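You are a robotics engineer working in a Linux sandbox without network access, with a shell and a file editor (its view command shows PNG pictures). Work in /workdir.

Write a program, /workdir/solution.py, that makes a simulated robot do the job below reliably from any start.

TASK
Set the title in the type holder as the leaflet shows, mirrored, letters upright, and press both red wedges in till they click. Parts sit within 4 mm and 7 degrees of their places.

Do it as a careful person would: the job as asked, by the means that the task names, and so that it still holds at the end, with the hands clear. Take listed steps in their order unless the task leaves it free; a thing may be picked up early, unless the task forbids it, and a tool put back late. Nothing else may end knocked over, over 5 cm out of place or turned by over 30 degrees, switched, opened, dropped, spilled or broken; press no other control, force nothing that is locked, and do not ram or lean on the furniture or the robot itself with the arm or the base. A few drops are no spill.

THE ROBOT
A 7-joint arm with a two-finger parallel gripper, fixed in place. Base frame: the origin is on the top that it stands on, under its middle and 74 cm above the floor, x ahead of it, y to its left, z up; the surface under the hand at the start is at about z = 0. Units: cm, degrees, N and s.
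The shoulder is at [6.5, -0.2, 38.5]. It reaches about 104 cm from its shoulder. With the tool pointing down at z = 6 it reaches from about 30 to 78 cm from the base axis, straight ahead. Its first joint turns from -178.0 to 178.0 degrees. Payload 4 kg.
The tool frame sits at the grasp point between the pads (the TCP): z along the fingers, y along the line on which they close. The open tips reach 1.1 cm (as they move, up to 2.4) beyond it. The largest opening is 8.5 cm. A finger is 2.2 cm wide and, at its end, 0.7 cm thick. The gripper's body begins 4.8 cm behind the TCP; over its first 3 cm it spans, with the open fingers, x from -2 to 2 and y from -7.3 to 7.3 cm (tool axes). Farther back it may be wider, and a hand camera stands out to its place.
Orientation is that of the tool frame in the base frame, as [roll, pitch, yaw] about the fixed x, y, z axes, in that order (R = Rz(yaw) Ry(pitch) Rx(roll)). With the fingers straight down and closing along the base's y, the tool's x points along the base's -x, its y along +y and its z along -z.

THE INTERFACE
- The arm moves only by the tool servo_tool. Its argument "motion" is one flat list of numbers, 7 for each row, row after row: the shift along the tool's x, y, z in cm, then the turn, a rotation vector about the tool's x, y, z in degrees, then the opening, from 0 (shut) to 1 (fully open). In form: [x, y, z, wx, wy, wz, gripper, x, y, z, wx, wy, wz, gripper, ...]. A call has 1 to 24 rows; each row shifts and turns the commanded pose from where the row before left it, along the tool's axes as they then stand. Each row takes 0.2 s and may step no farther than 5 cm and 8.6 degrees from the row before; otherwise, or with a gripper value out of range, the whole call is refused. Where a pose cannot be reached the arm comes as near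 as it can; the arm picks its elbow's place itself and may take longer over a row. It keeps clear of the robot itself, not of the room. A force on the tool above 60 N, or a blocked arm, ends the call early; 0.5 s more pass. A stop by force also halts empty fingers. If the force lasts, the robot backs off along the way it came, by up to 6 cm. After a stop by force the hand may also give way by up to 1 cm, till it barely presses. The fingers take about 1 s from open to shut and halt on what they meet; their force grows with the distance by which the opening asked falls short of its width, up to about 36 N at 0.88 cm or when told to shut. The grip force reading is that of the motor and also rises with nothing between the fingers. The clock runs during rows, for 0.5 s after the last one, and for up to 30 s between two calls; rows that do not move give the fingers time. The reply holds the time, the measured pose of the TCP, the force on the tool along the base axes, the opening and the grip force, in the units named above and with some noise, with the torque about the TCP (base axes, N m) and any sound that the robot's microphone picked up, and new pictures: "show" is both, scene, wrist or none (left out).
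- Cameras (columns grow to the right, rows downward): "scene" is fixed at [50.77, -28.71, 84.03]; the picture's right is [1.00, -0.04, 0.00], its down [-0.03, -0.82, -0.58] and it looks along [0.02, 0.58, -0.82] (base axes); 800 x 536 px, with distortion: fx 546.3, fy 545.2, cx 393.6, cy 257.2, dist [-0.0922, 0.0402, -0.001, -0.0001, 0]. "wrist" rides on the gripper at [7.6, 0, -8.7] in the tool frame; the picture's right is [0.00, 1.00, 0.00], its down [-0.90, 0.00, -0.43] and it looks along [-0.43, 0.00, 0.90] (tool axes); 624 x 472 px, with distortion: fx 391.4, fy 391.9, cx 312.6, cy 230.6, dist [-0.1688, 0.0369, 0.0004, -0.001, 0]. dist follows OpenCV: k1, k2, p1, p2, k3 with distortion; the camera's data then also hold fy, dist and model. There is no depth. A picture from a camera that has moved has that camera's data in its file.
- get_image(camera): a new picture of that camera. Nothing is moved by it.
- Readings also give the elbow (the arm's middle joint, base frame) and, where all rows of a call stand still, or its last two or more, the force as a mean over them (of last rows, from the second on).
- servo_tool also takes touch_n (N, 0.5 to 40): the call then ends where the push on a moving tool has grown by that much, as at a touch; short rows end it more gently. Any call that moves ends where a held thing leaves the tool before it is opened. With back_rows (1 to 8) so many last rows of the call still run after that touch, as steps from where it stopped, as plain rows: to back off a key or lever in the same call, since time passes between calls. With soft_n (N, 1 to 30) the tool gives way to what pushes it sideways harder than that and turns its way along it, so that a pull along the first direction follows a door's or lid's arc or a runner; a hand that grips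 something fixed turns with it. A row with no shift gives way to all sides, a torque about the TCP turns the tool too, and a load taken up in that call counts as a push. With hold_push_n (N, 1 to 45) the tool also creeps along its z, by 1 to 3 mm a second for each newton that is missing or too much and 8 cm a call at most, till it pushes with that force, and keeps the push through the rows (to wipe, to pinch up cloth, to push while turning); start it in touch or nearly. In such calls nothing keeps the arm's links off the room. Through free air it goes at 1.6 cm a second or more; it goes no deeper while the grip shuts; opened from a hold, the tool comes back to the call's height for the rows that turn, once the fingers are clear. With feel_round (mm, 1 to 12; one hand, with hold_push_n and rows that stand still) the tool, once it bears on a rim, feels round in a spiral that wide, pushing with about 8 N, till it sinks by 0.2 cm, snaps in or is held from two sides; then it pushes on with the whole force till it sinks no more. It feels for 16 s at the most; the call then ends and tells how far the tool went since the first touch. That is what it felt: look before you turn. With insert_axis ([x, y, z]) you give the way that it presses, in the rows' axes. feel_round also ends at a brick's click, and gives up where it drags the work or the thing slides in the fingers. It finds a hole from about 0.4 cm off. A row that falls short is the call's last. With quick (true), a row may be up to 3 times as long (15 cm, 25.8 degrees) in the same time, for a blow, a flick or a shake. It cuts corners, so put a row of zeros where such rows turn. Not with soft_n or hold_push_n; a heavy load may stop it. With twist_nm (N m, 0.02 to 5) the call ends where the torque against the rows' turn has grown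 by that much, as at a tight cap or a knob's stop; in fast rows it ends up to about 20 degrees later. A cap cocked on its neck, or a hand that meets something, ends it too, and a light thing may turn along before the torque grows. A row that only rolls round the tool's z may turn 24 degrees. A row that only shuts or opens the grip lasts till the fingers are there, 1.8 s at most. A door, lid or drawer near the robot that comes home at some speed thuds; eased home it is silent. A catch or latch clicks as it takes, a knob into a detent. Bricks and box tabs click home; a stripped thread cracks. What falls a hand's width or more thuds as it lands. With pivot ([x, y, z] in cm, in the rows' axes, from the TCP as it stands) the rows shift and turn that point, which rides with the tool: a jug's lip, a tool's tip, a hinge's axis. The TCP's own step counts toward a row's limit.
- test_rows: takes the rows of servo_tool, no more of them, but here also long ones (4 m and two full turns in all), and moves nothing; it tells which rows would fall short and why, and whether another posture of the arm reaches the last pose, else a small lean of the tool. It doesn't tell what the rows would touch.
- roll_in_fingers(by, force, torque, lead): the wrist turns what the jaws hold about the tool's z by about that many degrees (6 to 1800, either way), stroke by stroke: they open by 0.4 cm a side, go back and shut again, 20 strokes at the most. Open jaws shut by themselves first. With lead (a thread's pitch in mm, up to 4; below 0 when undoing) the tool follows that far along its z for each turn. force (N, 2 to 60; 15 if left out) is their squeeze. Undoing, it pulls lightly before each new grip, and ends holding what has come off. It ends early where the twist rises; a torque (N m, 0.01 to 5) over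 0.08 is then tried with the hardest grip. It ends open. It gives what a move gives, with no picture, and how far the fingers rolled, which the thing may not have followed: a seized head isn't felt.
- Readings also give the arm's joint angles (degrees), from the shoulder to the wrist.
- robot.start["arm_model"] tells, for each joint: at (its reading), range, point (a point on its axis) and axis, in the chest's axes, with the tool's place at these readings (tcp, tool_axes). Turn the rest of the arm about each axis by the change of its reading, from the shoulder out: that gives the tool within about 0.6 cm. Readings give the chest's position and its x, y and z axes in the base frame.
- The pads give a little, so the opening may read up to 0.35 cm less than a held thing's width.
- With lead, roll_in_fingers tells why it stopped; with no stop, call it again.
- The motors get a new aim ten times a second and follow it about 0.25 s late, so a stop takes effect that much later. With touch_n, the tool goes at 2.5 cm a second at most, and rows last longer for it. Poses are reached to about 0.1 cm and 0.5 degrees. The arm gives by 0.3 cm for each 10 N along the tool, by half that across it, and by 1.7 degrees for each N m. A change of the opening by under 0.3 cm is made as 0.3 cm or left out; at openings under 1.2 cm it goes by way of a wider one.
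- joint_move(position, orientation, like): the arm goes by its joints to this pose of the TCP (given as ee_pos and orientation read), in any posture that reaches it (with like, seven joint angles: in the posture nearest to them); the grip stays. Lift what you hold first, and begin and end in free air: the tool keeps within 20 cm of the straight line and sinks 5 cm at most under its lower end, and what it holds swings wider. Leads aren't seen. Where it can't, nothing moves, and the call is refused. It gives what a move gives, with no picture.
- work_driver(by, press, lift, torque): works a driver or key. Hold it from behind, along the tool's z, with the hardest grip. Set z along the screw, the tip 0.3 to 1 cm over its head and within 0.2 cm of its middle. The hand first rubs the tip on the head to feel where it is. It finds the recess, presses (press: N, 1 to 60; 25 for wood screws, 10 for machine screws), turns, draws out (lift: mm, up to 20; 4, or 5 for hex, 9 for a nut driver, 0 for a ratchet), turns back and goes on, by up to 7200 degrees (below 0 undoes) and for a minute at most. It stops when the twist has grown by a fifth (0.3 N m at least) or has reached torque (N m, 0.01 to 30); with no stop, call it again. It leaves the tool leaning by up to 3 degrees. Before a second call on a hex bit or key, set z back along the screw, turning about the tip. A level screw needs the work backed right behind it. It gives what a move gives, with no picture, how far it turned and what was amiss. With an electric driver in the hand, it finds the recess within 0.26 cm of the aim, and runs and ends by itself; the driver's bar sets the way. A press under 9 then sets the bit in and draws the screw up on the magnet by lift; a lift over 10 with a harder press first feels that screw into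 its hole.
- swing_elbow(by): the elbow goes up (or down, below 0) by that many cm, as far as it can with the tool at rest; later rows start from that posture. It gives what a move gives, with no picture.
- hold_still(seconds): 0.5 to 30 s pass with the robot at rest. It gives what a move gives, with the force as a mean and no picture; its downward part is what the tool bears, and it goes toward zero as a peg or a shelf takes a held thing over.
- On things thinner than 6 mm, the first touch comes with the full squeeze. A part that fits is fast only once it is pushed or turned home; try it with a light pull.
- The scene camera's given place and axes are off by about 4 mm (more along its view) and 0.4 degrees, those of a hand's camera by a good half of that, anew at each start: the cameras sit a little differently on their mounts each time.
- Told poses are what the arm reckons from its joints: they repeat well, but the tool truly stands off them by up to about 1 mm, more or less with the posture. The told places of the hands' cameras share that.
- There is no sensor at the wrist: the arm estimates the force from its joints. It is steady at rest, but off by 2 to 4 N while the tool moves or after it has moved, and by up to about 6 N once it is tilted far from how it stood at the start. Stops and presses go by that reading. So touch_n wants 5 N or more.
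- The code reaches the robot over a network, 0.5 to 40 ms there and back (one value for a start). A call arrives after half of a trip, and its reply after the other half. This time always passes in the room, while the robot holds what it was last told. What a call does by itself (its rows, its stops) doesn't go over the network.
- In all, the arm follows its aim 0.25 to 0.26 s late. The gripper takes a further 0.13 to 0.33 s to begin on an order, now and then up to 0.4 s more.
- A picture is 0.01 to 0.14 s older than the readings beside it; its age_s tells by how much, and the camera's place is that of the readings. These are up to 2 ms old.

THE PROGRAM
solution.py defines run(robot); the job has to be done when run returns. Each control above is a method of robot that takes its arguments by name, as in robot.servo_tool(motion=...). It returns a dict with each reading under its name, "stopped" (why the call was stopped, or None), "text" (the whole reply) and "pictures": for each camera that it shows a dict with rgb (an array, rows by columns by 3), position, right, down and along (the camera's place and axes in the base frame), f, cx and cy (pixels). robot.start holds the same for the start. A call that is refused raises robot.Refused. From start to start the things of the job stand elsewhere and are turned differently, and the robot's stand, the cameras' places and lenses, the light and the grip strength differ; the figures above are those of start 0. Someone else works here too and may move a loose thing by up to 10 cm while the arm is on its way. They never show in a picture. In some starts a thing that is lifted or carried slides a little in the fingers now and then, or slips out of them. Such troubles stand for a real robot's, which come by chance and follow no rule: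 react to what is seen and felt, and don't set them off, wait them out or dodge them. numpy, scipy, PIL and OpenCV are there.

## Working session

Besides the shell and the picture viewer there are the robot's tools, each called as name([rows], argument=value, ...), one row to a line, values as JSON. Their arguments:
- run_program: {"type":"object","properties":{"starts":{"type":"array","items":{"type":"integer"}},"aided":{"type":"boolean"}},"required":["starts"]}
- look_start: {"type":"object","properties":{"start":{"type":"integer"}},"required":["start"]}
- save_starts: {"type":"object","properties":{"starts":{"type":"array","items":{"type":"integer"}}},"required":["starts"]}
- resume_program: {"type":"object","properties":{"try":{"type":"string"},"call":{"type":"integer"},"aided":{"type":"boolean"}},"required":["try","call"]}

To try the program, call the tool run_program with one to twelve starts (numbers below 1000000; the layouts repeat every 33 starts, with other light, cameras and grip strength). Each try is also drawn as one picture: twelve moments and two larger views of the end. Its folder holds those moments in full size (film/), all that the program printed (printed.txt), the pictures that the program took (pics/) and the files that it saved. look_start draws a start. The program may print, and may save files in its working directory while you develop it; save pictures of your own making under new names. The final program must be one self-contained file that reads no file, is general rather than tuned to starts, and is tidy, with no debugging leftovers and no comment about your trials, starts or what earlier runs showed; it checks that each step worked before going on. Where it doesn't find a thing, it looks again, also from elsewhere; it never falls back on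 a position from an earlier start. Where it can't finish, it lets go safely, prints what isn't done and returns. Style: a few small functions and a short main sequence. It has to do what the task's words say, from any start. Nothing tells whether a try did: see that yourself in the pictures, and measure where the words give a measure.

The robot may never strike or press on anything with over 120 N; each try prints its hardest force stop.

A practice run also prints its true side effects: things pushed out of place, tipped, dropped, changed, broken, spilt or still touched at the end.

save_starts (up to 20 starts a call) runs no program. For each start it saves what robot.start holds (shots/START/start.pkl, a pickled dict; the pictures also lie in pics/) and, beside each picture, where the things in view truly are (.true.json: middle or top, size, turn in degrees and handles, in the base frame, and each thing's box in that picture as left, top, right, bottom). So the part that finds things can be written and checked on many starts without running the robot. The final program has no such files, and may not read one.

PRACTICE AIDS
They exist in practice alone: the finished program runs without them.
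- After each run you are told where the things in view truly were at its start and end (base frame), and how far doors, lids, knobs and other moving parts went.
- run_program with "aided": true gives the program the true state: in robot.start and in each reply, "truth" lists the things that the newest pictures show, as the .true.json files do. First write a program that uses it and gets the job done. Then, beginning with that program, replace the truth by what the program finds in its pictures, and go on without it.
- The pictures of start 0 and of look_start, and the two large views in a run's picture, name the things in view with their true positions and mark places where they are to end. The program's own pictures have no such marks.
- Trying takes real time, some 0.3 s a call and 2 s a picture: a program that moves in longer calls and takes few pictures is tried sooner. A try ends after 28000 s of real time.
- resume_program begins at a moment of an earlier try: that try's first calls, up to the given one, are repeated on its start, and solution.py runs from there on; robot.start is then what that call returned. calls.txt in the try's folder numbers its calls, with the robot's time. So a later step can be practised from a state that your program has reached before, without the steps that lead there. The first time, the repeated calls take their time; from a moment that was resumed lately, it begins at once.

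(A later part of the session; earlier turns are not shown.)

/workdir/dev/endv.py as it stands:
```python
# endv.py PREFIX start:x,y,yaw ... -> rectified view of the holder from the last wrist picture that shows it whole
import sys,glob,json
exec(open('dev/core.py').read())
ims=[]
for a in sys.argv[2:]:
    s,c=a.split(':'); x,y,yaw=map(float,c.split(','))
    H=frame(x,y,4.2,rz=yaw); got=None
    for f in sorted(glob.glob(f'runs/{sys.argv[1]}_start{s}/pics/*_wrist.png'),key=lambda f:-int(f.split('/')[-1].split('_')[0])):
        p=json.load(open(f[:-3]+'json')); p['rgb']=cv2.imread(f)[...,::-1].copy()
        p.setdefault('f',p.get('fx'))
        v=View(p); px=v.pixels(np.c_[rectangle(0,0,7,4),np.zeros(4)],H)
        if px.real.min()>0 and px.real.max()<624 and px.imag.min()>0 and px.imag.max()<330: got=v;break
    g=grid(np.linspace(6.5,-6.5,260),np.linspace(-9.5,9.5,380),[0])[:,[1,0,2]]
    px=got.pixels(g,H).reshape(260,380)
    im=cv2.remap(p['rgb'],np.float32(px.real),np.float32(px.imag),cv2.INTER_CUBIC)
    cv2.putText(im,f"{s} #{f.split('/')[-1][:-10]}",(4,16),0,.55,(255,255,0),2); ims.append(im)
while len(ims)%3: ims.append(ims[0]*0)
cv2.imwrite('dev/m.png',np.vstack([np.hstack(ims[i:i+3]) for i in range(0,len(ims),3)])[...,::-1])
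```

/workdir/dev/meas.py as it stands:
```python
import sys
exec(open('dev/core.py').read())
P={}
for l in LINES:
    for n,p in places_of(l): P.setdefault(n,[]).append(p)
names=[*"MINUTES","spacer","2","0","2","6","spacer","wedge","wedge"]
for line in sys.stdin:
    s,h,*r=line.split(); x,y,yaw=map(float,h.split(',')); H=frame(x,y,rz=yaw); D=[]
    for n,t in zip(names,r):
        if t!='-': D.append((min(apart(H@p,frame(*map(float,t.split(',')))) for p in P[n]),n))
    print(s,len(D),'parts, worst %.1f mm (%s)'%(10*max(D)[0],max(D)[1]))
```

View /workdir/dev/m.png

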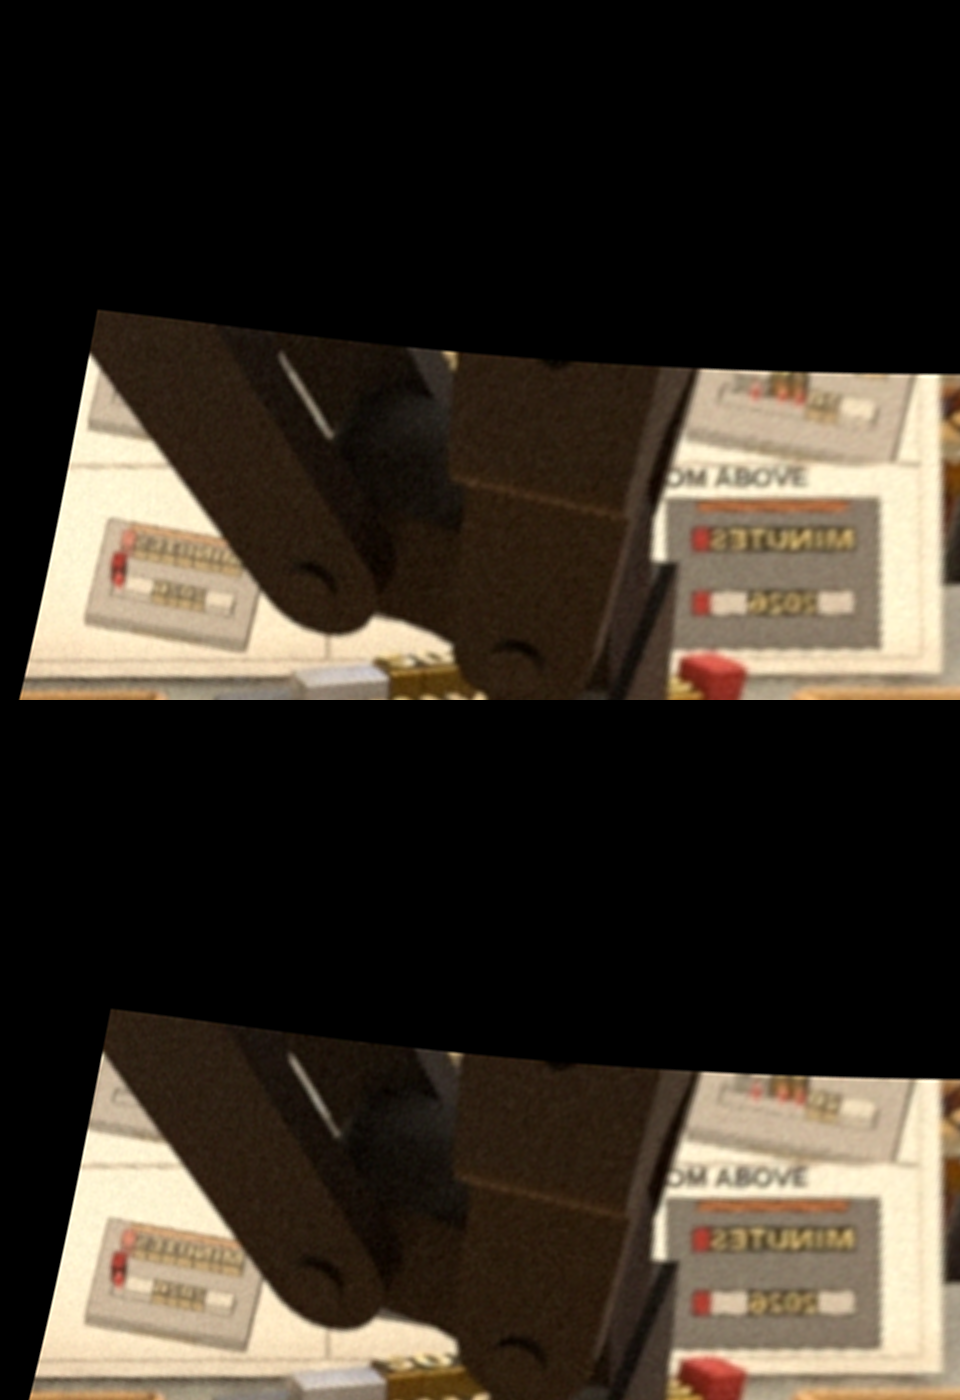

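run_program(starts=[364,365,369,372,374,376,379,383,384,385,388,392])

```text
start 364: the program ran to its end; ended at 921 s after 603 calls; force stops 0; side effects: none; picture: runs/040_start364/film.png
truly, at the start (base frame, cm): type holder middle [52.2, 11.2, 1.2], turned -59.0 degrees; letter m type middle [34.3, 5.7, 1.9], turned 48.0 degrees; letter i type middle [38.8, 1.3, 1.9], turned 51.0 degrees; letter n type middle [39.6, -6.7, 1.9], turned 48.0 degrees; letter u type middle [35.1, -2.4, 1.9], turned 49.0 degrees; letter t type middle [27.1, -1.8, 1.9], turned 51.0 degrees; letter e type middle [36.0, -10.4, 1.9], turned 42.0 degrees; letter s type middle [30.7, 1.9, 1.9], turned 42.0 degrees; spacer block middle [60.6, 32.8, 1.8], turned 49.0 degrees; figure two type middle [64.3, 36.5, 1.9], turned 51.0 degrees; figure zero type middle [65.9, 20.4, 1.9], turned 49.0 degrees; figure two type middle [65.1, 28.5, 1.9], turned 48.0 degrees; figure six type middle [57.0, 29.1, 1.9], turned 40.0 degrees; spacer block middle [68.7, 32.2, 1.8], turned 40.0 degrees; locking wedge middle [77.0, 35.4, 0.7], turned 80.0 degrees; locking wedge middle [73.2, 27.9, 2.2], turned 46.0 degrees
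truly, at the end (base frame, cm): type holder middle [52.2, 11.2, 1.2], turned -59.0 degrees; letter m type middle [57.2, 8.0, 2.8], turned -59.0 degrees; letter i type middle [56.4, 9.4, 2.8], turned -60.0 degrees; letter n type middle [55.7, 10.6, 2.8], turned -60.0 degrees; letter u type middle [54.7, 12.1, 2.8], turned -60.0 degrees; letter t type middle [53.9, 13.6, 2.8], turned -60.0 degrees; letter e type middle [53.1, 14.9, 2.8], turned -61.0 degrees; letter s type middle [52.3, 16.2, 2.8], turned -60.0 degrees; spacer block middle [52.7, 5.8, 2.7], turned -59.0 degrees; figure two type middle [50.3, 9.8, 2.8], turned -59.0 degrees; figure zero type middle [51.0, 8.7, 2.8], turned -59.0 degrees; figure two type middle [51.6, 7.5, 2.8], turned -59.0 degrees; figure six type middle [49.6, 11.0, 2.8], turned -59.0 degrees; spacer block middle [48.5, 12.9, 2.7], turned -60.0 degrees; locking wedge middle [47.3, 15.0, 3.1], turned -59.0 degrees; locking wedge middle [51.6, 17.5, 3.1], turned -60.0 degrees
2: it slipped out of the fingers
spacer: it slipped out of the fingers

start 365: the program ran to its end; ended at 798 s after 531 calls; force stops 0; side effects: none; picture: runs/040_start365/film.png
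truly, at the start (base frame, cm): type holder middle [51.0, -0.3, 1.2], turned 125.0 degrees; letter m type middle [35.1, -4.5, 1.9], turned 32.0 degrees; letter i type middle [38.2, -9.8, 1.9], turned 35.0 degrees; letter n type middle [36.8, -17.8, 1.9], turned 32.0 degrees; letter u type middle [33.7, -12.4, 1.9], turned 33.0 degrees; letter t type middle [26.1, -9.7, 1.9], turned 35.0 degrees; letter e type middle [32.3, -20.4, 1.9], turned 26.0 degrees; letter s type middle [30.6, -7.1, 1.9], turned 26.0 degrees; spacer block middle [67.9, 14.4, 1.8], turned 33.0 degrees; figure two type middle [72.4, 17.0, 1.9], turned 35.0 degrees; figure zero type middle [69.6, 1.1, 1.9], turned 33.0 degrees; figure two type middle [71.0, 9.1, 1.9], turned 32.0 degrees; figure six type middle [63.4, 11.8, 1.9], turned 24.0 degrees; spacer block middle [75.5, 11.7, 1.8], turned 24.0 degrees; locking wedge middle [87.6, 7.0, 0.7], turned 147.0 degrees; locking wedge middle [78.6, 6.3, 2.2], turned 30.0 degrees
truly, at the end (base frame, cm): type holder middle [51.0, -0.3, 1.2], turned 125.0 degrees; letter m type middle [45.8, 2.5, 2.8], turned 125.0 degrees; letter i type middle [46.7, 1.2, 2.8], turned 125.0 degrees; letter n type middle [47.5, 0.1, 2.8], turned 126.0 degrees; letter u type middle [48.6, -1.4, 2.8], turned 126.0 degrees; letter t type middle [49.5, -2.7, 2.8], turned 126.0 degrees; letter e type middle [50.4, -4.0, 2.8], turned 127.0 degrees; letter s type middle [51.3, -5.2, 2.8], turned 126.0 degrees; spacer block middle [50.0, 5.1, 2.7], turned 126.0 degrees; figure two type middle [52.7, 1.3, 2.8], turned 126.0 degrees; figure zero type middle [52.0, 2.4, 2.8], turned 126.0 degrees; figure two type middle [51.2, 3.4, 2.8], turned 126.0 degrees; figure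 six type middle [53.6, 0.2, 2.8], turned 126.0 degrees; spacer block middle [54.9, -1.7, 2.7], turned 126.0 degrees; locking wedge middle [56.2, -3.6, 3.1], turned -54.0 degrees; locking wedge middle [52.2, -6.5, 3.1], turned 126.0 degrees

start 369: the program ran to its end; ended at 802 s after 556 calls; force stops 0; side effects: none; picture: runs/040_start369/film.png
truly, at the start (base frame, cm): type holder middle [52.4, 10.4, 1.2], turned 31.0 degrees; letter m type middle [38.9, 3.4, 1.9], turned 39.0 degrees; letter i type middle [42.7, -1.6, 1.9], turned 42.0 degrees; letter n type middle [42.3, -9.6, 1.9], turned 39.0 degrees; letter u type middle [38.6, -4.7, 1.9], turned 40.0 degrees; letter t type middle [30.7, -3.0, 1.9], turned 42.0 degrees; letter e type middle [38.2, -12.8, 1.9], turned 33.0 degrees; letter s type middle [34.8, 0.2, 1.9], turned 33.0 degrees; spacer block middle [68.9, 26.4, 1.8], turned 40.0 degrees; figure two type middle [73.0, 29.5, 1.9], turned 42.0 degrees; figure zero type middle [72.3, 13.4, 1.9], turned 40.0 degrees; figure two type middle [72.7, 21.4, 1.9], turned 39.0 degrees; figure six type middle [64.8, 23.2, 1.9], turned 31.0 degrees; spacer block middle [76.8, 24.6, 1.8], turned 31.0 degrees; locking wedge middle [76.5, 16.5, 2.2], turned 37.0 degrees; locking wedge middle [89.9, 19.3, 0.7], turned -35.0 degrees
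truly, at the end (base frame, cm): type holder middle [52.4, 10.4, 1.2], turned 31.0 degrees; letter m type middle [55.6, 15.4, 2.8], turned 31.0 degrees; letter i type middle [54.2, 14.6, 2.8], turned 31.0 degrees; letter n type middle [53.0, 13.9, 2.8], turned 31.0 degrees; letter u type middle [51.5, 13.0, 2.8], turned 31.0 degrees; letter t type middle [50.0, 12.1, 2.8], turned 31.0 degrees; letter e type middle [48.7, 11.3, 2.8], turned 31.0 degrees; letter s type middle [47.5, 10.6, 2.8], turned 31.0 degrees; spacer block middle [57.9, 10.9, 2.7], turned 31.0 degrees; figure two type middle [53.8, 8.5, 2.8], turned 31.0 degrees; figure zero type middle [54.9, 9.2, 2.8], turned 31.0 degrees; figure two type middle [56.1, 9.9, 2.8], turned 31.0 degrees; figure six type middle [52.6, 7.8, 2.8], turned 31.0 degrees; spacer block middle [50.7, 6.7, 2.7], turned 31.0 degrees; locking wedge middle [46.1, 9.8, 3.1], turned 30.0 degrees; locking wedge middle [48.7, 5.5, 3.1], turned 30.0 degrees

start 372: the program ran to its end; ended at 988 s after 652 calls; force stops 0; side effects: none; picture: runs/040_start372/film.png
truly, at the start (base frame, cm): type holder middle [47.2, 5.6, 1.2], turned -68.0 degrees; letter m type middle [32.6, 2.9, 1.9], turned 34.0 degrees; letter i type middle [35.9, -2.3, 1.9], turned 37.0 degrees; letter n type middle [34.8, -10.4, 1.9], turned 34.0 degrees; letter u type middle [31.5, -5.1, 1.9], turned 35.0 degrees; letter t type middle [23.8, -2.7, 1.9], turned 37.0 degrees; letter e type middle [30.4, -13.1, 1.9], turned 28.0 degrees; letter s type middle [28.2, 0.1, 1.9], turned 28.0 degrees; spacer block middle [64.5, 23.1, 1.8], turned 35.0 degrees; figure two type middle [68.9, 25.9, 1.9], turned 37.0 degrees; figure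 zero type middle [66.7, 9.9, 1.9], turned 35.0 degrees; figure two type middle [67.8, 17.9, 1.9], turned 34.0 degrees; figure six type middle [60.1, 20.3, 1.9], turned 26.0 degrees; spacer block middle [72.2, 20.7, 1.8], turned 26.0 degrees; locking wedge middle [71.1, 12.6, 2.2], turned 32.0 degrees; locking wedge middle [83.9, 18.2, 0.7], turned 105.0 degrees
truly, at the end (base frame, cm): type holder middle [47.2, 5.6, 1.2], turned -68.0 degrees; letter m type middle [51.8, 1.7, 2.8], turned -68.0 degrees; letter i type middle [51.1, 3.1, 2.8], turned -68.0 degrees; letter n type middle [50.6, 4.5, 2.8], turned -68.0 degrees; letter u type middle [49.9, 6.1, 2.8], turned -68.0 degrees; letter t type middle [49.3, 7.7, 2.8], turned -67.0 degrees; letter e type middle [48.7, 9.1, 2.8], turned -70.0 degrees; letter s type middle [48.2, 10.5, 2.8], turned -68.0 degrees; spacer block middle [47.0, 0.1, 2.7], turned -68.0 degrees; figure two type middle [45.2, 4.5, 2.8], turned -68.0 degrees; figure zero type middle [45.7, 3.3, 2.8], turned -68.0 degrees; figure two type middle [46.2, 2.0, 2.8], turned -68.0 degrees; figure six type middle [44.7, 5.8, 2.8], turned -68.0 degrees; spacer block middle [43.9, 7.9, 2.7], turned -68.0 degrees; locking wedge middle [47.6, 11.9, 3.1], turned -68.0 degrees; locking wedge middle [43.0, 10.0, 3.1], turned -68.0 degrees
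6: it slipped out of the fingers

start 374: the program ran to its end; ended at 823 s after 543 calls; force stops 0; side effects: none; picture: runs/040_start374/film.png
truly, at the start (base frame, cm): type holder middle [54.6, 5.9, 1.2], turned 151.0 degrees; letter m type middle [37.6, 1.4, 1.9], turned 34.0 degrees; letter i type middle [40.8, -3.9, 1.9], turned 37.0 degrees; letter n type middle [39.7, -11.9, 1.9], turned 34.0 degrees; letter u type middle [36.4, -6.6, 1.9], turned 35.0 degrees; letter t type middle [28.7, -4.1, 1.9], turned 37.0 degrees; letter e type middle [35.3, -14.6, 1.9], turned 28.0 degrees; letter s type middle [33.1, -1.4, 1.9], turned 28.0 degrees; spacer block middle [69.6, 21.5, 1.8], turned 35.0 degrees; figure two type middle [74.0, 24.2, 1.9], turned 37.0 degrees; figure zero type middle [71.8, 8.2, 1.9], turned 35.0 degrees; figure two type middle [72.9, 16.2, 1.9], turned 34.0 degrees; figure six type middle [65.2, 18.7, 1.9], turned 26.0 degrees; spacer block middle [77.3, 19.0, 1.8], turned 26.0 degrees; locking wedge middle [76.2, 10.9, 2.2], turned 32.0 degrees; locking wedge middle [80.6, 13.7, 2.2], turned 32.0 degrees
truly, at the end (base frame, cm): type holder middle [54.6, 5.9, 1.2], turned 151.0 degrees; letter m type middle [48.6, 6.2, 2.8], turned 150.0 degrees; letter u type middle [52.8, 3.8, 2.8], turned 150.0 degrees; letter t type middle [54.3, 3.0, 2.8], turned 150.0 degrees; letter e type middle [55.7, 2.2, 2.8], turned 150.0 degrees; letter s type middle [56.9, 1.5, 2.8], turned 150.0 degrees; spacer block middle [51.4, 10.4, 2.7], turned 150.0 degrees; figure two type middle [53.2, 9.4, 2.8], turned 150.0 degrees; figure zero type middle [54.3, 8.7, 2.8], turned 150.0 degrees; figure six type middle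 [56.7, 7.4, 2.8], turned 150.0 degrees; spacer block middle [58.6, 6.3, 2.7], turned 150.0 degrees; locking wedge middle [58.2, 0.7, 3.1], turned -29.0 degrees; locking wedge middle [60.7, 5.1, 3.1], turned 150.0 degrees; figure five type middle [68.5, 13.4, 1.9], turned 28.0 degrees; figure type tray middle [72.9, 16.2, 0.7], turned 32.0 degrees; spine title leaflet middle [44.5, 27.7, 13.3], turned 38.0 degrees
E: it slipped out of the fingers
2: it does not go into its slot

start 376: the program ran to its end; ended at 813 s after 545 calls; force stops 0; side effects: none; picture: runs/040_start376/film.png
truly, at the start (base frame, cm): type holder middle [55.6, 14.9, 1.2], turned -8.0 degrees; letter m type middle [35.4, 8.8, 1.9], turned 52.0 degrees; letter i type middle [40.1, 4.9, 1.9], turned 55.0 degrees; letter n type middle [41.5, -3.1, 1.9], turned 52.0 degrees; letter u type middle [36.8, 0.9, 1.9], turned 53.0 degrees; letter t type middle [28.7, 0.9, 1.9], turned 55.0 degrees; letter e type middle [38.2, -7.1, 1.9], turned 46.0 degrees; letter s type middle [32.0, 4.9, 1.9], turned 46.0 degrees; spacer block middle [59.7, 37.8, 1.8], turned 53.0 degrees; figure two type middle [63.1, 41.7, 1.9], turned 55.0 degrees; figure zero type middle [65.9, 25.8, 1.9], turned 53.0 degrees; figure two type middle [64.5, 33.8, 1.9], turned 52.0 degrees; figure six type middle [56.4, 33.8, 1.9], turned 44.0 degrees; spacer block middle [67.8, 37.7, 1.8], turned 44.0 degrees; locking wedge middle [69.2, 29.8, 2.2], turned 50.0 degrees; locking wedge middle [81.8, 40.6, 0.7], turned -97.0 degrees
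truly, at the end (base frame, cm): type holder middle [55.6, 14.9, 1.2], turned -8.0 degrees; letter m type middle [61.3, 16.9, 2.8], turned -8.0 degrees; letter i type middle [59.7, 17.1, 2.8], turned -8.0 degrees; letter n type middle [58.3, 17.2, 2.8], turned -8.0 degrees; letter u type middle [56.5, 17.5, 2.8], turned -8.0 degrees; letter t type middle [54.9, 17.8, 2.8], turned -8.0 degrees; letter e type middle [53.3, 17.9, 2.8], turned -6.0 degrees; letter s type middle [51.9, 18.2, 2.8], turned -8.0 degrees; spacer block middle [60.2, 12.0, 2.7], turned -8.0 degrees; figure two type middle [55.5, 12.6, 2.8], turned -8.0 degrees; figure zero type middle [56.9, 12.4, 2.8], turned -8.0 degrees; figure two type middle [58.2, 12.2, 2.8], turned -8.0 degrees; figure six type middle [54.2, 12.8, 2.8], turned -8.0 degrees; spacer block middle [52.0, 13.1, 2.7], turned -8.0 degrees; locking wedge middle [50.3, 18.4, 3.1], turned -8.0 degrees; locking wedge middle [49.6, 13.4, 3.1], turned 171.0 degrees

start 379: the program ran to its end; ended at 1169 s after 729 calls; force stops 0; side effects: none; picture: runs/040_start379/film.png
truly, at the start (base frame, cm): type holder middle [52.8, 5.4, 1.2], turned -145.0 degrees; letter m type middle [36.0, -0.5, 1.9], turned 34.0 degrees; letter i type middle [39.2, -5.8, 1.9], turned 37.0 degrees; letter n type middle [38.1, -13.8, 1.9], turned 34.0 degrees; letter u type middle [34.8, -8.5, 1.9], turned 35.0 degrees; letter t type middle [27.1, -6.0, 1.9], turned 37.0 degrees; letter e type middle [33.6, -16.5, 1.9], turned 28.0 degrees; letter s type middle [31.6, -3.2, 1.9], turned 28.0 degrees; spacer block middle [68.2, 19.3, 1.8], turned 35.0 degrees; figure two type middle [72.6, 22.0, 1.9], turned 37.0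 degrees; figure zero type middle [70.2, 6.0, 1.9], turned 35.0 degrees; figure two type middle [71.4, 14.0, 1.9], turned 34.0 degrees; figure six type middle [63.7, 16.6, 1.9], turned 26.0 degrees; spacer block middle [75.8, 16.8, 1.8], turned 26.0 degrees; locking wedge middle [91.7, 12.4, 0.7], turned -158.0 degrees; locking wedge middle [86.3, 18.5, 0.7], turned 61.0 degrees
truly, at the end (base frame, cm): type holder middle [52.8, 5.4, 1.2], turned -145.0 degrees; letter m type middle [49.9, 0.2, 2.8], turned -145.0 degrees; letter i type middle [51.2, 1.1, 2.8], turned -145.0 degrees; letter n type middle [52.4, 1.9, 2.8], turned -144.0 degrees; letter u type middle [53.9, 2.9, 2.8], turned -144.0 degrees; letter t type middle [55.3, 3.9, 2.8], turned -145.0 degrees; letter e type middle [56.5, 4.7, 2.8], turned -145.0 degrees; letter s type middle [57.7, 5.6, 2.8], turned -145.0 degrees; spacer block middle [47.4, 4.5, 2.7], turned 35.0 degrees; figure two type middle [51.2, 7.2, 2.8], turned -145.0 degrees; figure zero type middle [50.1, 6.4, 2.8], turned -145.0 degrees; figure two type middle [49.1, 5.6, 2.8], turned -145.0 degrees; figure six type middle [52.4, 7.9, 2.8], turned -145.0 degrees; spacer block middle [54.2, 9.3, 2.7], turned -145.0 degrees; locking wedge middle [56.1, 10.6, 3.1], turned -144.0 degrees; locking wedge middle [59.0, 6.5, 3.1], turned -145.0 degrees
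N: it is no longer where it was
N: it slipped out of the fingers

start 383: the program ran to its end; ended at 1085 s after 698 calls; force stops 0; side effects: none; picture: runs/040_start383/film.png
truly, at the start (base frame, cm): type holder middle [50.2, -4.1, 1.2], turned -44.0 degrees; letter m type middle [29.6, -5.3, 1.9], turned 34.0 degrees; letter i type middle [32.9, -10.5, 1.9], turned 37.0 degrees; letter n type middle [31.8, -18.5, 1.9], turned 34.0 degrees; letter u type middle [28.5, -13.3, 1.9], turned 35.0 degrees; letter t type middle [20.8, -10.8, 1.9], turned 37.0 degrees; letter e type middle [27.4, -21.3, 1.9], turned 28.0 degrees; letter s type middle [25.2, -8.0, 1.9], turned 28.0 degrees; spacer block middle [61.6, 14.9, 1.8], turned 35.0 degrees; figure two type middle [66.0, 17.6, 1.9], turned 37.0 degrees; figure zero type middle [63.8, 1.6, 1.9], turned 35.0 degrees; figure two type middle [64.9, 9.6, 1.9], turned 34.0 degrees; figure six type middle [57.2, 12.1, 1.9], turned 26.0 degrees; spacer block middle [69.3, 12.4, 1.8], turned 26.0 degrees; locking wedge middle [79.1, 3.6, 0.7], turned 172.0 degrees; locking wedge middle [83.6, 11.7, 0.7], turned 115.0 degrees
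truly, at the end (base frame, cm): type holder middle [50.2, -4.1, 1.2], turned -44.0 degrees; letter m type middle [56.0, -5.8, 2.8], turned -44.0 degrees; letter i type middle [54.8, -4.7, 2.8], turned -44.0 degrees; letter n type middle [53.8, -3.7, 2.8], turned -44.0 degrees; letter u type middle [52.5, -2.5, 2.8], turned -44.0 degrees; letter t type middle [51.3, -1.3, 2.8], turned -42.0 degrees; letter e type middle [50.2, -0.3, 2.8], turned -42.0 degrees; letter s type middle [49.1, 0.8, 2.8], turned -43.0 degrees; spacer block middle [52.2, -9.2, 2.7], turned -44.0 degrees; figure two type middle [48.9, -5.9, 2.8], turned -44.0 degrees; figure zero type middle [49.8, -6.8, 2.8], turned -44.0 degrees; figure two type middle [50.7, -7.8, 2.8], turned -44.0 degrees; figure six type middle [47.8, -5.0, 2.8], turned -44.0 degrees; spacer block middle [46.2, -3.4, 2.7], turned -44.0 degrees; locking wedge middle [48.0, 1.8, 3.1], turned 136.0 degrees; locking wedge middle [44.5, -1.8, 3.1], turned -44.0 degrees
I: it slipped out of the fingers
I: it slipped out of the fingers

start 384: the program ran to its end; ended at 1034 s after 639 calls; force stops 0; side effects: none; picture: runs/040_start384/film.png
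truly, at the start (base frame, cm): type holder middle [48.2, 10.3, 1.2], turned -107.0 degrees; letter m type middle [30.2, 4.0, 1.9], turned 55.0 degrees; letter i type middle [35.1, 0.3, 1.9], turned 58.0 degrees; letter n type middle [36.8, -7.6, 1.9], turned 55.0 degrees; letter u type middle [31.9, -3.9, 1.9], turned 56.0 degrees; letter t type middle [23.8, -4.2, 1.9], turned 58.0 degrees; letter e type middle [33.7, -11.8, 1.9], turned 49.0 degrees; letter s type middle [27.0, -0.1, 1.9], turned 49.0 degrees; spacer block middle [53.1, 34.1, 1.8], turned 56.0 degrees; figure two type middle [56.3, 38.2, 1.9], turned 58.0 degrees; figure zero type middle [59.8, 22.4, 1.9], turned 56.0 degrees; figure two type middle [58.1, 30.3, 1.9], turned 55.0 degrees; figure six type middle [50.0, 29.9, 1.9], turned 47.0 degrees; spacer block middle [61.2, 34.4, 1.8], turned 47.0 degrees; locking wedge middle [63.0, 26.5, 2.2], turned 53.0 degrees; locking wedge middle [74.9, 37.4, 0.7], turned -72.0 degrees
truly, at the end (base frame, cm): type holder middle [48.2, 10.3, 1.2], turned -107.0 degrees; letter m type middle [49.2, 4.4, 2.8], turned -107.0 degrees; letter i type middle [49.7, 5.9, 2.8], turned -107.0 degrees; letter n type middle [50.1, 7.3, 2.8], turned -107.0 degrees; letter u type middle [50.6, 9.0, 2.8], turned -107.0 degrees; letter t type middle [51.1, 10.6, 2.8], turned -107.0 degrees; letter e type middle [51.5, 12.1, 2.8], turned -106.0 degrees; letter s type middle [52.0, 13.6, 2.8], turned -107.0 degrees; spacer block middle [44.5, 6.2, 2.7], turned -107.0 degrees; figure two type middle [45.9, 10.7, 2.8], turned -107.0 degrees; figure zero type middle [45.5, 9.4, 2.8], turned -107.0 degrees; figure two type middle [45.1, 8.2, 2.8], turned -107.0 degrees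; figure six type middle [46.3, 12.0, 2.8], turned -107.0 degrees; spacer block middle [46.9, 14.2, 2.7], turned -107.0 degrees; locking wedge middle [52.4, 15.0, 3.1], turned -107.0 degrees; locking wedge middle [47.6, 16.4, 3.1], turned 74.0 degrees
wedge: it slipped out of the fingers

start 385: the program ran to its end; ended at 840 s after 545 calls; force stops 0; side effects: none; picture: runs/040_start385/film.png
truly, at the start (base frame, cm): type holder middle [54.0, 15.2, 1.2], turned 137.0 degrees; letter m type middle [33.7, 9.9, 1.9], turned 49.0 degrees; letter i type middle [38.2, 5.7, 1.9], turned 52.0 degrees; letter n type middle [39.2, -2.4, 1.9], turned 49.0 degrees; letter u type middle [34.7, 1.9, 1.9], turned 50.0 degrees; letter t type middle [26.6, 2.4, 1.9], turned 52.0 degrees; letter e type middle [35.6, -6.2, 1.9], turned 43.0 degrees; letter s type middle [30.2, 6.1, 1.9], turned 43.0 degrees; spacer block middle [59.7, 37.4, 1.8], turned 50.0 degrees; figure two type middle [63.3, 41.1, 1.9], turned 52.0 degrees; figure zero type middle [65.2, 25.1, 1.9], turned 50.0 degrees; figure two type middle [64.2, 33.1, 1.9], turned 49.0 degrees; figure six type middle [56.2, 33.6, 1.9], turned 41.0 degrees; spacer block middle [67.8, 36.9, 1.8], turned 41.0 degrees; locking wedge middle [68.7, 28.8, 2.2], turned 47.0 degrees; locking wedge middle [77.1, 35.7, 0.7], turned -172.0 degrees
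truly, at the end (base frame, cm): type holder middle [54.0, 15.2, 1.2], turned 137.0 degrees; letter m type middle [48.2, 16.8, 2.8], turned 137.0 degrees; letter i type middle [49.4, 15.7, 2.8], turned 137.0 degrees; letter n type middle [50.5, 14.8, 2.8], turned 138.0 degrees; letter u type middle [51.8, 13.5, 2.8], turned 138.0 degrees; letter t type middle [53.0, 12.4, 2.8], turned 137.0 degrees; letter e type middle [54.1, 11.4, 2.8], turned 137.0 degrees; letter s type middle [55.2, 10.4, 2.8], turned 137.0 degrees; spacer block middle [51.9, 20.3, 2.7], turned 137.0 degrees; figure two type middle [55.4, 17.1, 2.8], turned 137.0 degrees; figure zero type middle [54.4, 18.0, 2.8], turned 137.0 degrees; figure two type middle [53.4, 18.9, 2.8], turned 137.0 degrees; figure six type middle [56.4, 16.1, 2.8], turned 137.0 degrees; spacer block middle [58.1, 14.6, 2.7], turned 137.0 degrees; locking wedge middle [56.3, 9.3, 3.1], turned 138.0 degrees; locking wedge middle [59.7, 13.0, 3.1], turned -43.0 degrees
wedge: the fingers met something
wedge: the fingers met something

start 388: the program ran to its end; ended at 946 s after 617 calls; force stops 0; side effects: none; picture: runs/040_start388/film.png
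truly, at the start (base frame, cm): type holder middle [52.4, 3.0, 1.2], turned 141.0 degrees; letter m type middle [36.1, -2.8, 1.9], turned 35.0 degrees; letter i type middle [39.5, -7.9, 1.9], turned 38.0 degrees; letter n type middle [38.5, -16.0, 1.9], turned 35.0 degrees; letter u type middle [35.1, -10.8, 1.9], turned 36.0 degrees; letter t type middle [27.4, -8.5, 1.9], turned 38.0 degrees; letter e type middle [34.2, -18.8, 1.9], turned 29.0 degrees; letter s type middle [31.7, -5.6, 1.9], turned 29.0 degrees; spacer block middle [67.7, 17.9, 1.8], turned 36.0 degrees; figure two type middle [72.1, 20.8, 1.9], turned 38.0 degrees; figure zero type middle [70.2, 4.7, 1.9], turned 36.0 degrees; figure two type middle [71.1, 12.7, 1.9], turned 35.0 degrees; figure six type middle [63.4, 15.1, 1.9], turned 27.0 degrees; spacer block middle [75.5, 15.6, 1.8], turned 27.0 degrees; locking wedge middle [88.8, 11.3, 0.7], turned 10.0 degrees; locking wedge middle [86.9, 15.9, 0.7], turned -142.0 degrees
truly, at the end (base frame, cm): type holder middle [52.4, 3.0, 1.2], turned 141.0 degrees; letter m type middle [46.5, 4.3, 2.8], turned 141.0 degrees; letter i type middle [47.8, 3.3, 2.8], turned 141.0 degrees; letter n type middle [48.9, 2.4, 2.8], turned 141.0 degrees; letter u type middle [50.3, 1.2, 2.8], turned 141.0 degrees; letter t type middle [51.5, 0.2, 2.8], turned 141.0 degrees; letter e type middle [52.7, -0.8, 2.8], turned 141.0 degrees; letter s type middle [53.9, -1.7, 2.8], turned 141.0 degrees; spacer block middle [49.9, 7.9, 2.7], turned 141.0 degrees; figure two type middle [53.6, 4.9, 2.8], turned 141.0 degrees; figure zero type middle [52.6, 5.8, 2.8], turned 141.0 degrees; figure two type middle [51.6, 6.6, 2.8], turned 141.0 degrees; figure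 six type middle [54.7, 4.1, 2.8], turned 141.0 degrees; spacer block middle [56.4, 2.6, 2.7], turned 141.0 degrees; locking wedge middle [55.1, -2.7, 3.1], turned 140.0 degrees; locking wedge middle [58.3, 1.2, 3.1], turned -40.0 degrees

start 392: the program ran to its end; ended at 896 s after 591 calls; force stops 0; side effects: none; picture: runs/040_start392/film.png
truly, at the start (base frame, cm): type holder middle [43.8, 30.7, 1.2], turned 123.0 degrees; letter m type middle [25.3, 21.5, 1.9], turned 62.0 degrees; letter i type middle [30.6, 18.4, 1.9], turned 65.0 degrees; letter n type middle [33.4, 10.8, 1.9], turned 62.0 degrees; letter u type middle [28.0, 13.9, 1.9], turned 63.0 degrees; letter t type middle [20.1, 12.5, 1.9], turned 65.0 degrees; letter e type middle [30.8, 6.3, 1.9], turned 56.0 degrees; letter s type middle [22.7, 17.0, 1.9], turned 56.0 degrees; spacer block middle [44.2, 54.2, 1.8], turned 63.0 degrees; figure two type middle [46.8, 58.7, 1.9], turned 65.0 degrees; figure zero type middle [52.3, 43.5, 1.9], turned 63.0 degrees; figure two type middle [49.6, 51.1, 1.9], turned 62.0 degrees; figure six type middle [41.6, 49.7, 1.9], turned 54.0 degrees; spacer block middle [52.2, 55.6, 1.8], turned 54.0 degrees; locking wedge middle [63.1, 62.1, 0.7], turned 67.0 degrees; locking wedge middle [60.5, 58.3, 0.7], turned 152.0 degrees
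truly, at the end (base frame, cm): type holder middle [43.8, 30.7, 1.2], turned 123.0 degrees; letter m type middle [38.7, 33.7, 2.8], turned 123.0 degrees; letter i type middle [39.5, 32.4, 2.8], turned 123.0 degrees; letter n type middle [40.3, 31.1, 2.8], turned 122.0 degrees; letter u type middle [41.3, 29.7, 2.8], turned 122.0 degrees; letter t type middle [42.2, 28.2, 2.8], turned 124.0 degrees; letter e type middle [43.0, 26.9, 2.8], turned 124.0 degrees; letter s type middle [43.9, 25.7, 2.8], turned 122.0 degrees; spacer block middle [43.0, 36.1, 2.7], turned 123.0 degrees; figure two type middle [45.6, 32.1, 2.8], turned 123.0 degrees; figure zero type middle [44.9, 33.3, 2.8], turned 123.0 degrees; figure two type middle [44.1, 34.4, 2.8], turned 123.0 degrees; figure six type middle [46.4, 31.0, 2.8], turned 123.0 degrees; spacer block middle [47.6, 29.1, 2.7], turned 123.0 degrees; locking wedge middle [48.8, 27.1, 3.1], turned -56.0 degrees; locking wedge middle [44.6, 24.4, 3.1], turned 123.0 degrees
```

```bash
cd /workdir && cmp solution.py dev/core.py && cmp solution.py runs/040_start374/solution.py && echo "solution.py is the clean build that was tried"; python dev/meas.py <<'E'
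364 52.2,11.2,-59 57.2,8.0 56.4,9.4 55.7,10.6 54.7,12.1 53.9,13.6 53.1,14.9 52.3,16.2 52.7,5.8 50.3,9.8 51.0,8.7 51.6,7.5 49.6,11.0 48.5,12.9 47.3,15.0 51.6,17.5
365 51.0,-0.3,125 45.8,2.5 46.7,1.2 47.5,0.1 48.6,-1.4 49.5,-2.7 50.4,-4.0 51.3,-5.2 50.0,5.1 52.7,1.3 52.0,2.4 51.2,3.4 53.6,0.2 54.9,-1.7 56.2,-3.6 52.2,-6.5
369 52.4,10.4,31 55.6,15.4 54.2,14.6 53.0,13.9 51.5,13.0 50.0,12.1 48.7,11.3 47.5,10.6 57.9,10.9 53.8,8.5 54.9,9.2 56.1,9.9 52.6,7.8 50.7,6.7 46.1,9.8 48.7,5.5
372 47.2,5.6,-68 51.8,1.7 51.1,3.1 50.6,4.5 49.9,6.1 49.3,7.7 48.7,9.1 48.2,10.5 47.0,0.1 45.2,4.5 45.7,3.3 46.2,2.0 44.7,5.8 43.9,7.9 47.6,11.9 43.0,10.0
374 54.6,5.9,151 48.6,6.2 - - 52.8,3.8 54.3,3.0 55.7,2.2 56.9,1.5 51.4,10.4 53.2,9.4 54.3,8.7 - 56.7,7.4 58.6,6.3 58.2,0.7 60.7,5.1
376 55.6,14.9,-8 61.3,16.9 59.7,17.1 58.3,17.2 56.5,17.5 54.9,17.8 53.3,17.9 51.9,18.2 60.2,12.0 55.5,12.6 56.9,12.4 58.2,12.2 54.2,12.8 52.0,13.1 50.3,18.4 49.6,13.4
379 52.8,5.4,-145 49.9,0.2 51.2,1.1 52.4,1.9 53.9,2.9 55.3,3.9 56.5,4.7 57.7,5.6 47.4,4.5 51.2,7.2 50.1,6.4 49.1,5.6 52.4,7.9 54.2,9.3 56.1,10.6 59.0,6.5
383 50.2,-4.1,-44 56.0,-5.8 54.8,-4.7 53.8,-3.7 52.5,-2.5 51.3,-1.3 50.2,-0.3 49.1,0.8 52.2,-9.2 48.9,-5.9 49.8,-6.8 50.7,-7.8 47.8,-5.0 46.2,-3.4 48.0,1.8 44.5,-1.8
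384 48.2,10.3,-107 49.2,4.4 49.7,5.9 50.1,7.3 50.6,9.0 51.1,10.6 51.5,12.1 52.0,13.6 44.5,6.2 45.9,10.7 45.5,9.4 45.1,8.2 46.3,12.0 46.9,14.2 52.4,15.0 47.6,16.4
385 54.0,15.2,137 48.2,16.8 49.4,15.7 50.5,14.8 51.8,13.5 53.0,12.4 54.1,11.4 55.2,10.4 51.9,20.3 55.4,17.1 54.4,18.0 53.4,18.9 56.4,16.1 58.1,14.6 56.3,9.3 59.7,13.0
388 52.4,3.0,141 46.5,4.3 47.8,3.3 48.9,2.4 50.3,1.2 51.5,0.2 52.7,-0.8 53.9,-1.7 49.9,7.9 53.6,4.9 52.6,5.8 51.6,6.6 54.7,4.1 56.4,2.6 55.1,-2.7 58.3,1.2
392 43.8,30.7,123 38.7,33.7 39.5,32.4 40.3,31.1 41.3,29.7 42.2,28.2 43.0,26.9 43.9,25.7 43.0,36.1 45.6,32.1 44.9,33.3 44.1,34.4 46.4,31.0 47.6,29.1 48.8,27.1 44.6,24.4
E
cat runs/039_*/printed.txt runs/040_*/printed.txt | sed 's/^[^:]*: //' | sort | uniq -c; grep -l slipped runs/039_*/printed.txt runs/040_*/printed.txt | wc -l
sed -i 's/px.imag.max()<330/px.imag.max()<440/; s/rectangle(0,0,7,4)/rectangle(0,0,6.3,3.4)/' dev/endv.py
python dev/endv.py 040 364:52.2,11.2,-59 365:51,-0.3,125 369:52.4,10.4,31 372:47.2,5.6,-68 374:54.6,5.9,151 376:55.6,14.9,-8 379:52.8,5.4,-145 383:50.2,-4.1,-44 384:48.2,10.3,-107 385:54,15.2,137 388:52.4,3,141 392:43.8,30.7,123
```

```text
solution.py is the clean build that was tried
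364 15 parts, worst 1.3 mm (wedge)
365 15 parts, worst 1.6 mm (wedge)
369 15 parts, worst 1.0 mm (spacer)
372 15 parts, worst 1.1 mm (M)
374 12 parts, worst 1.0 mm (wedge)
376 15 parts, worst 0.8 mm (T)
379 15 parts, worst 1.0 mm (I)
383 15 parts, worst 1.2 mm (2)
384 15 parts, worst 1.1 mm (S)
385 15 parts, worst 1.0 mm (U)
388 15 parts, worst 1.0 mm (E)
392 15 parts, worst 1.1 mm (wedge)
      1 it does not go into its slot
      2 it is no longer where it was
     15 it slipped out of the fingers
      1 the fingers did not close on it
      2 the fingers met something
12
```

View /workdir/dev/m.png

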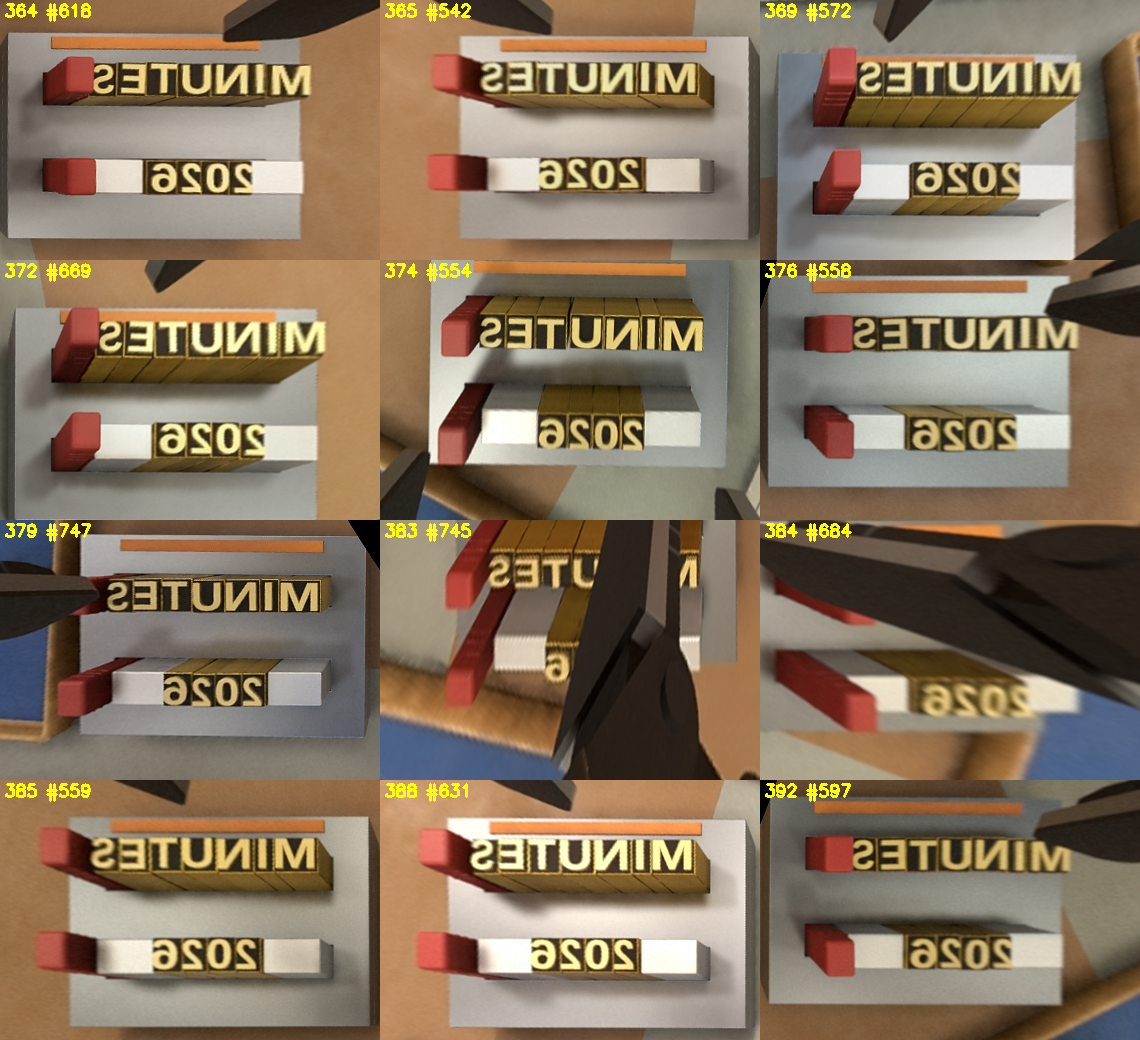

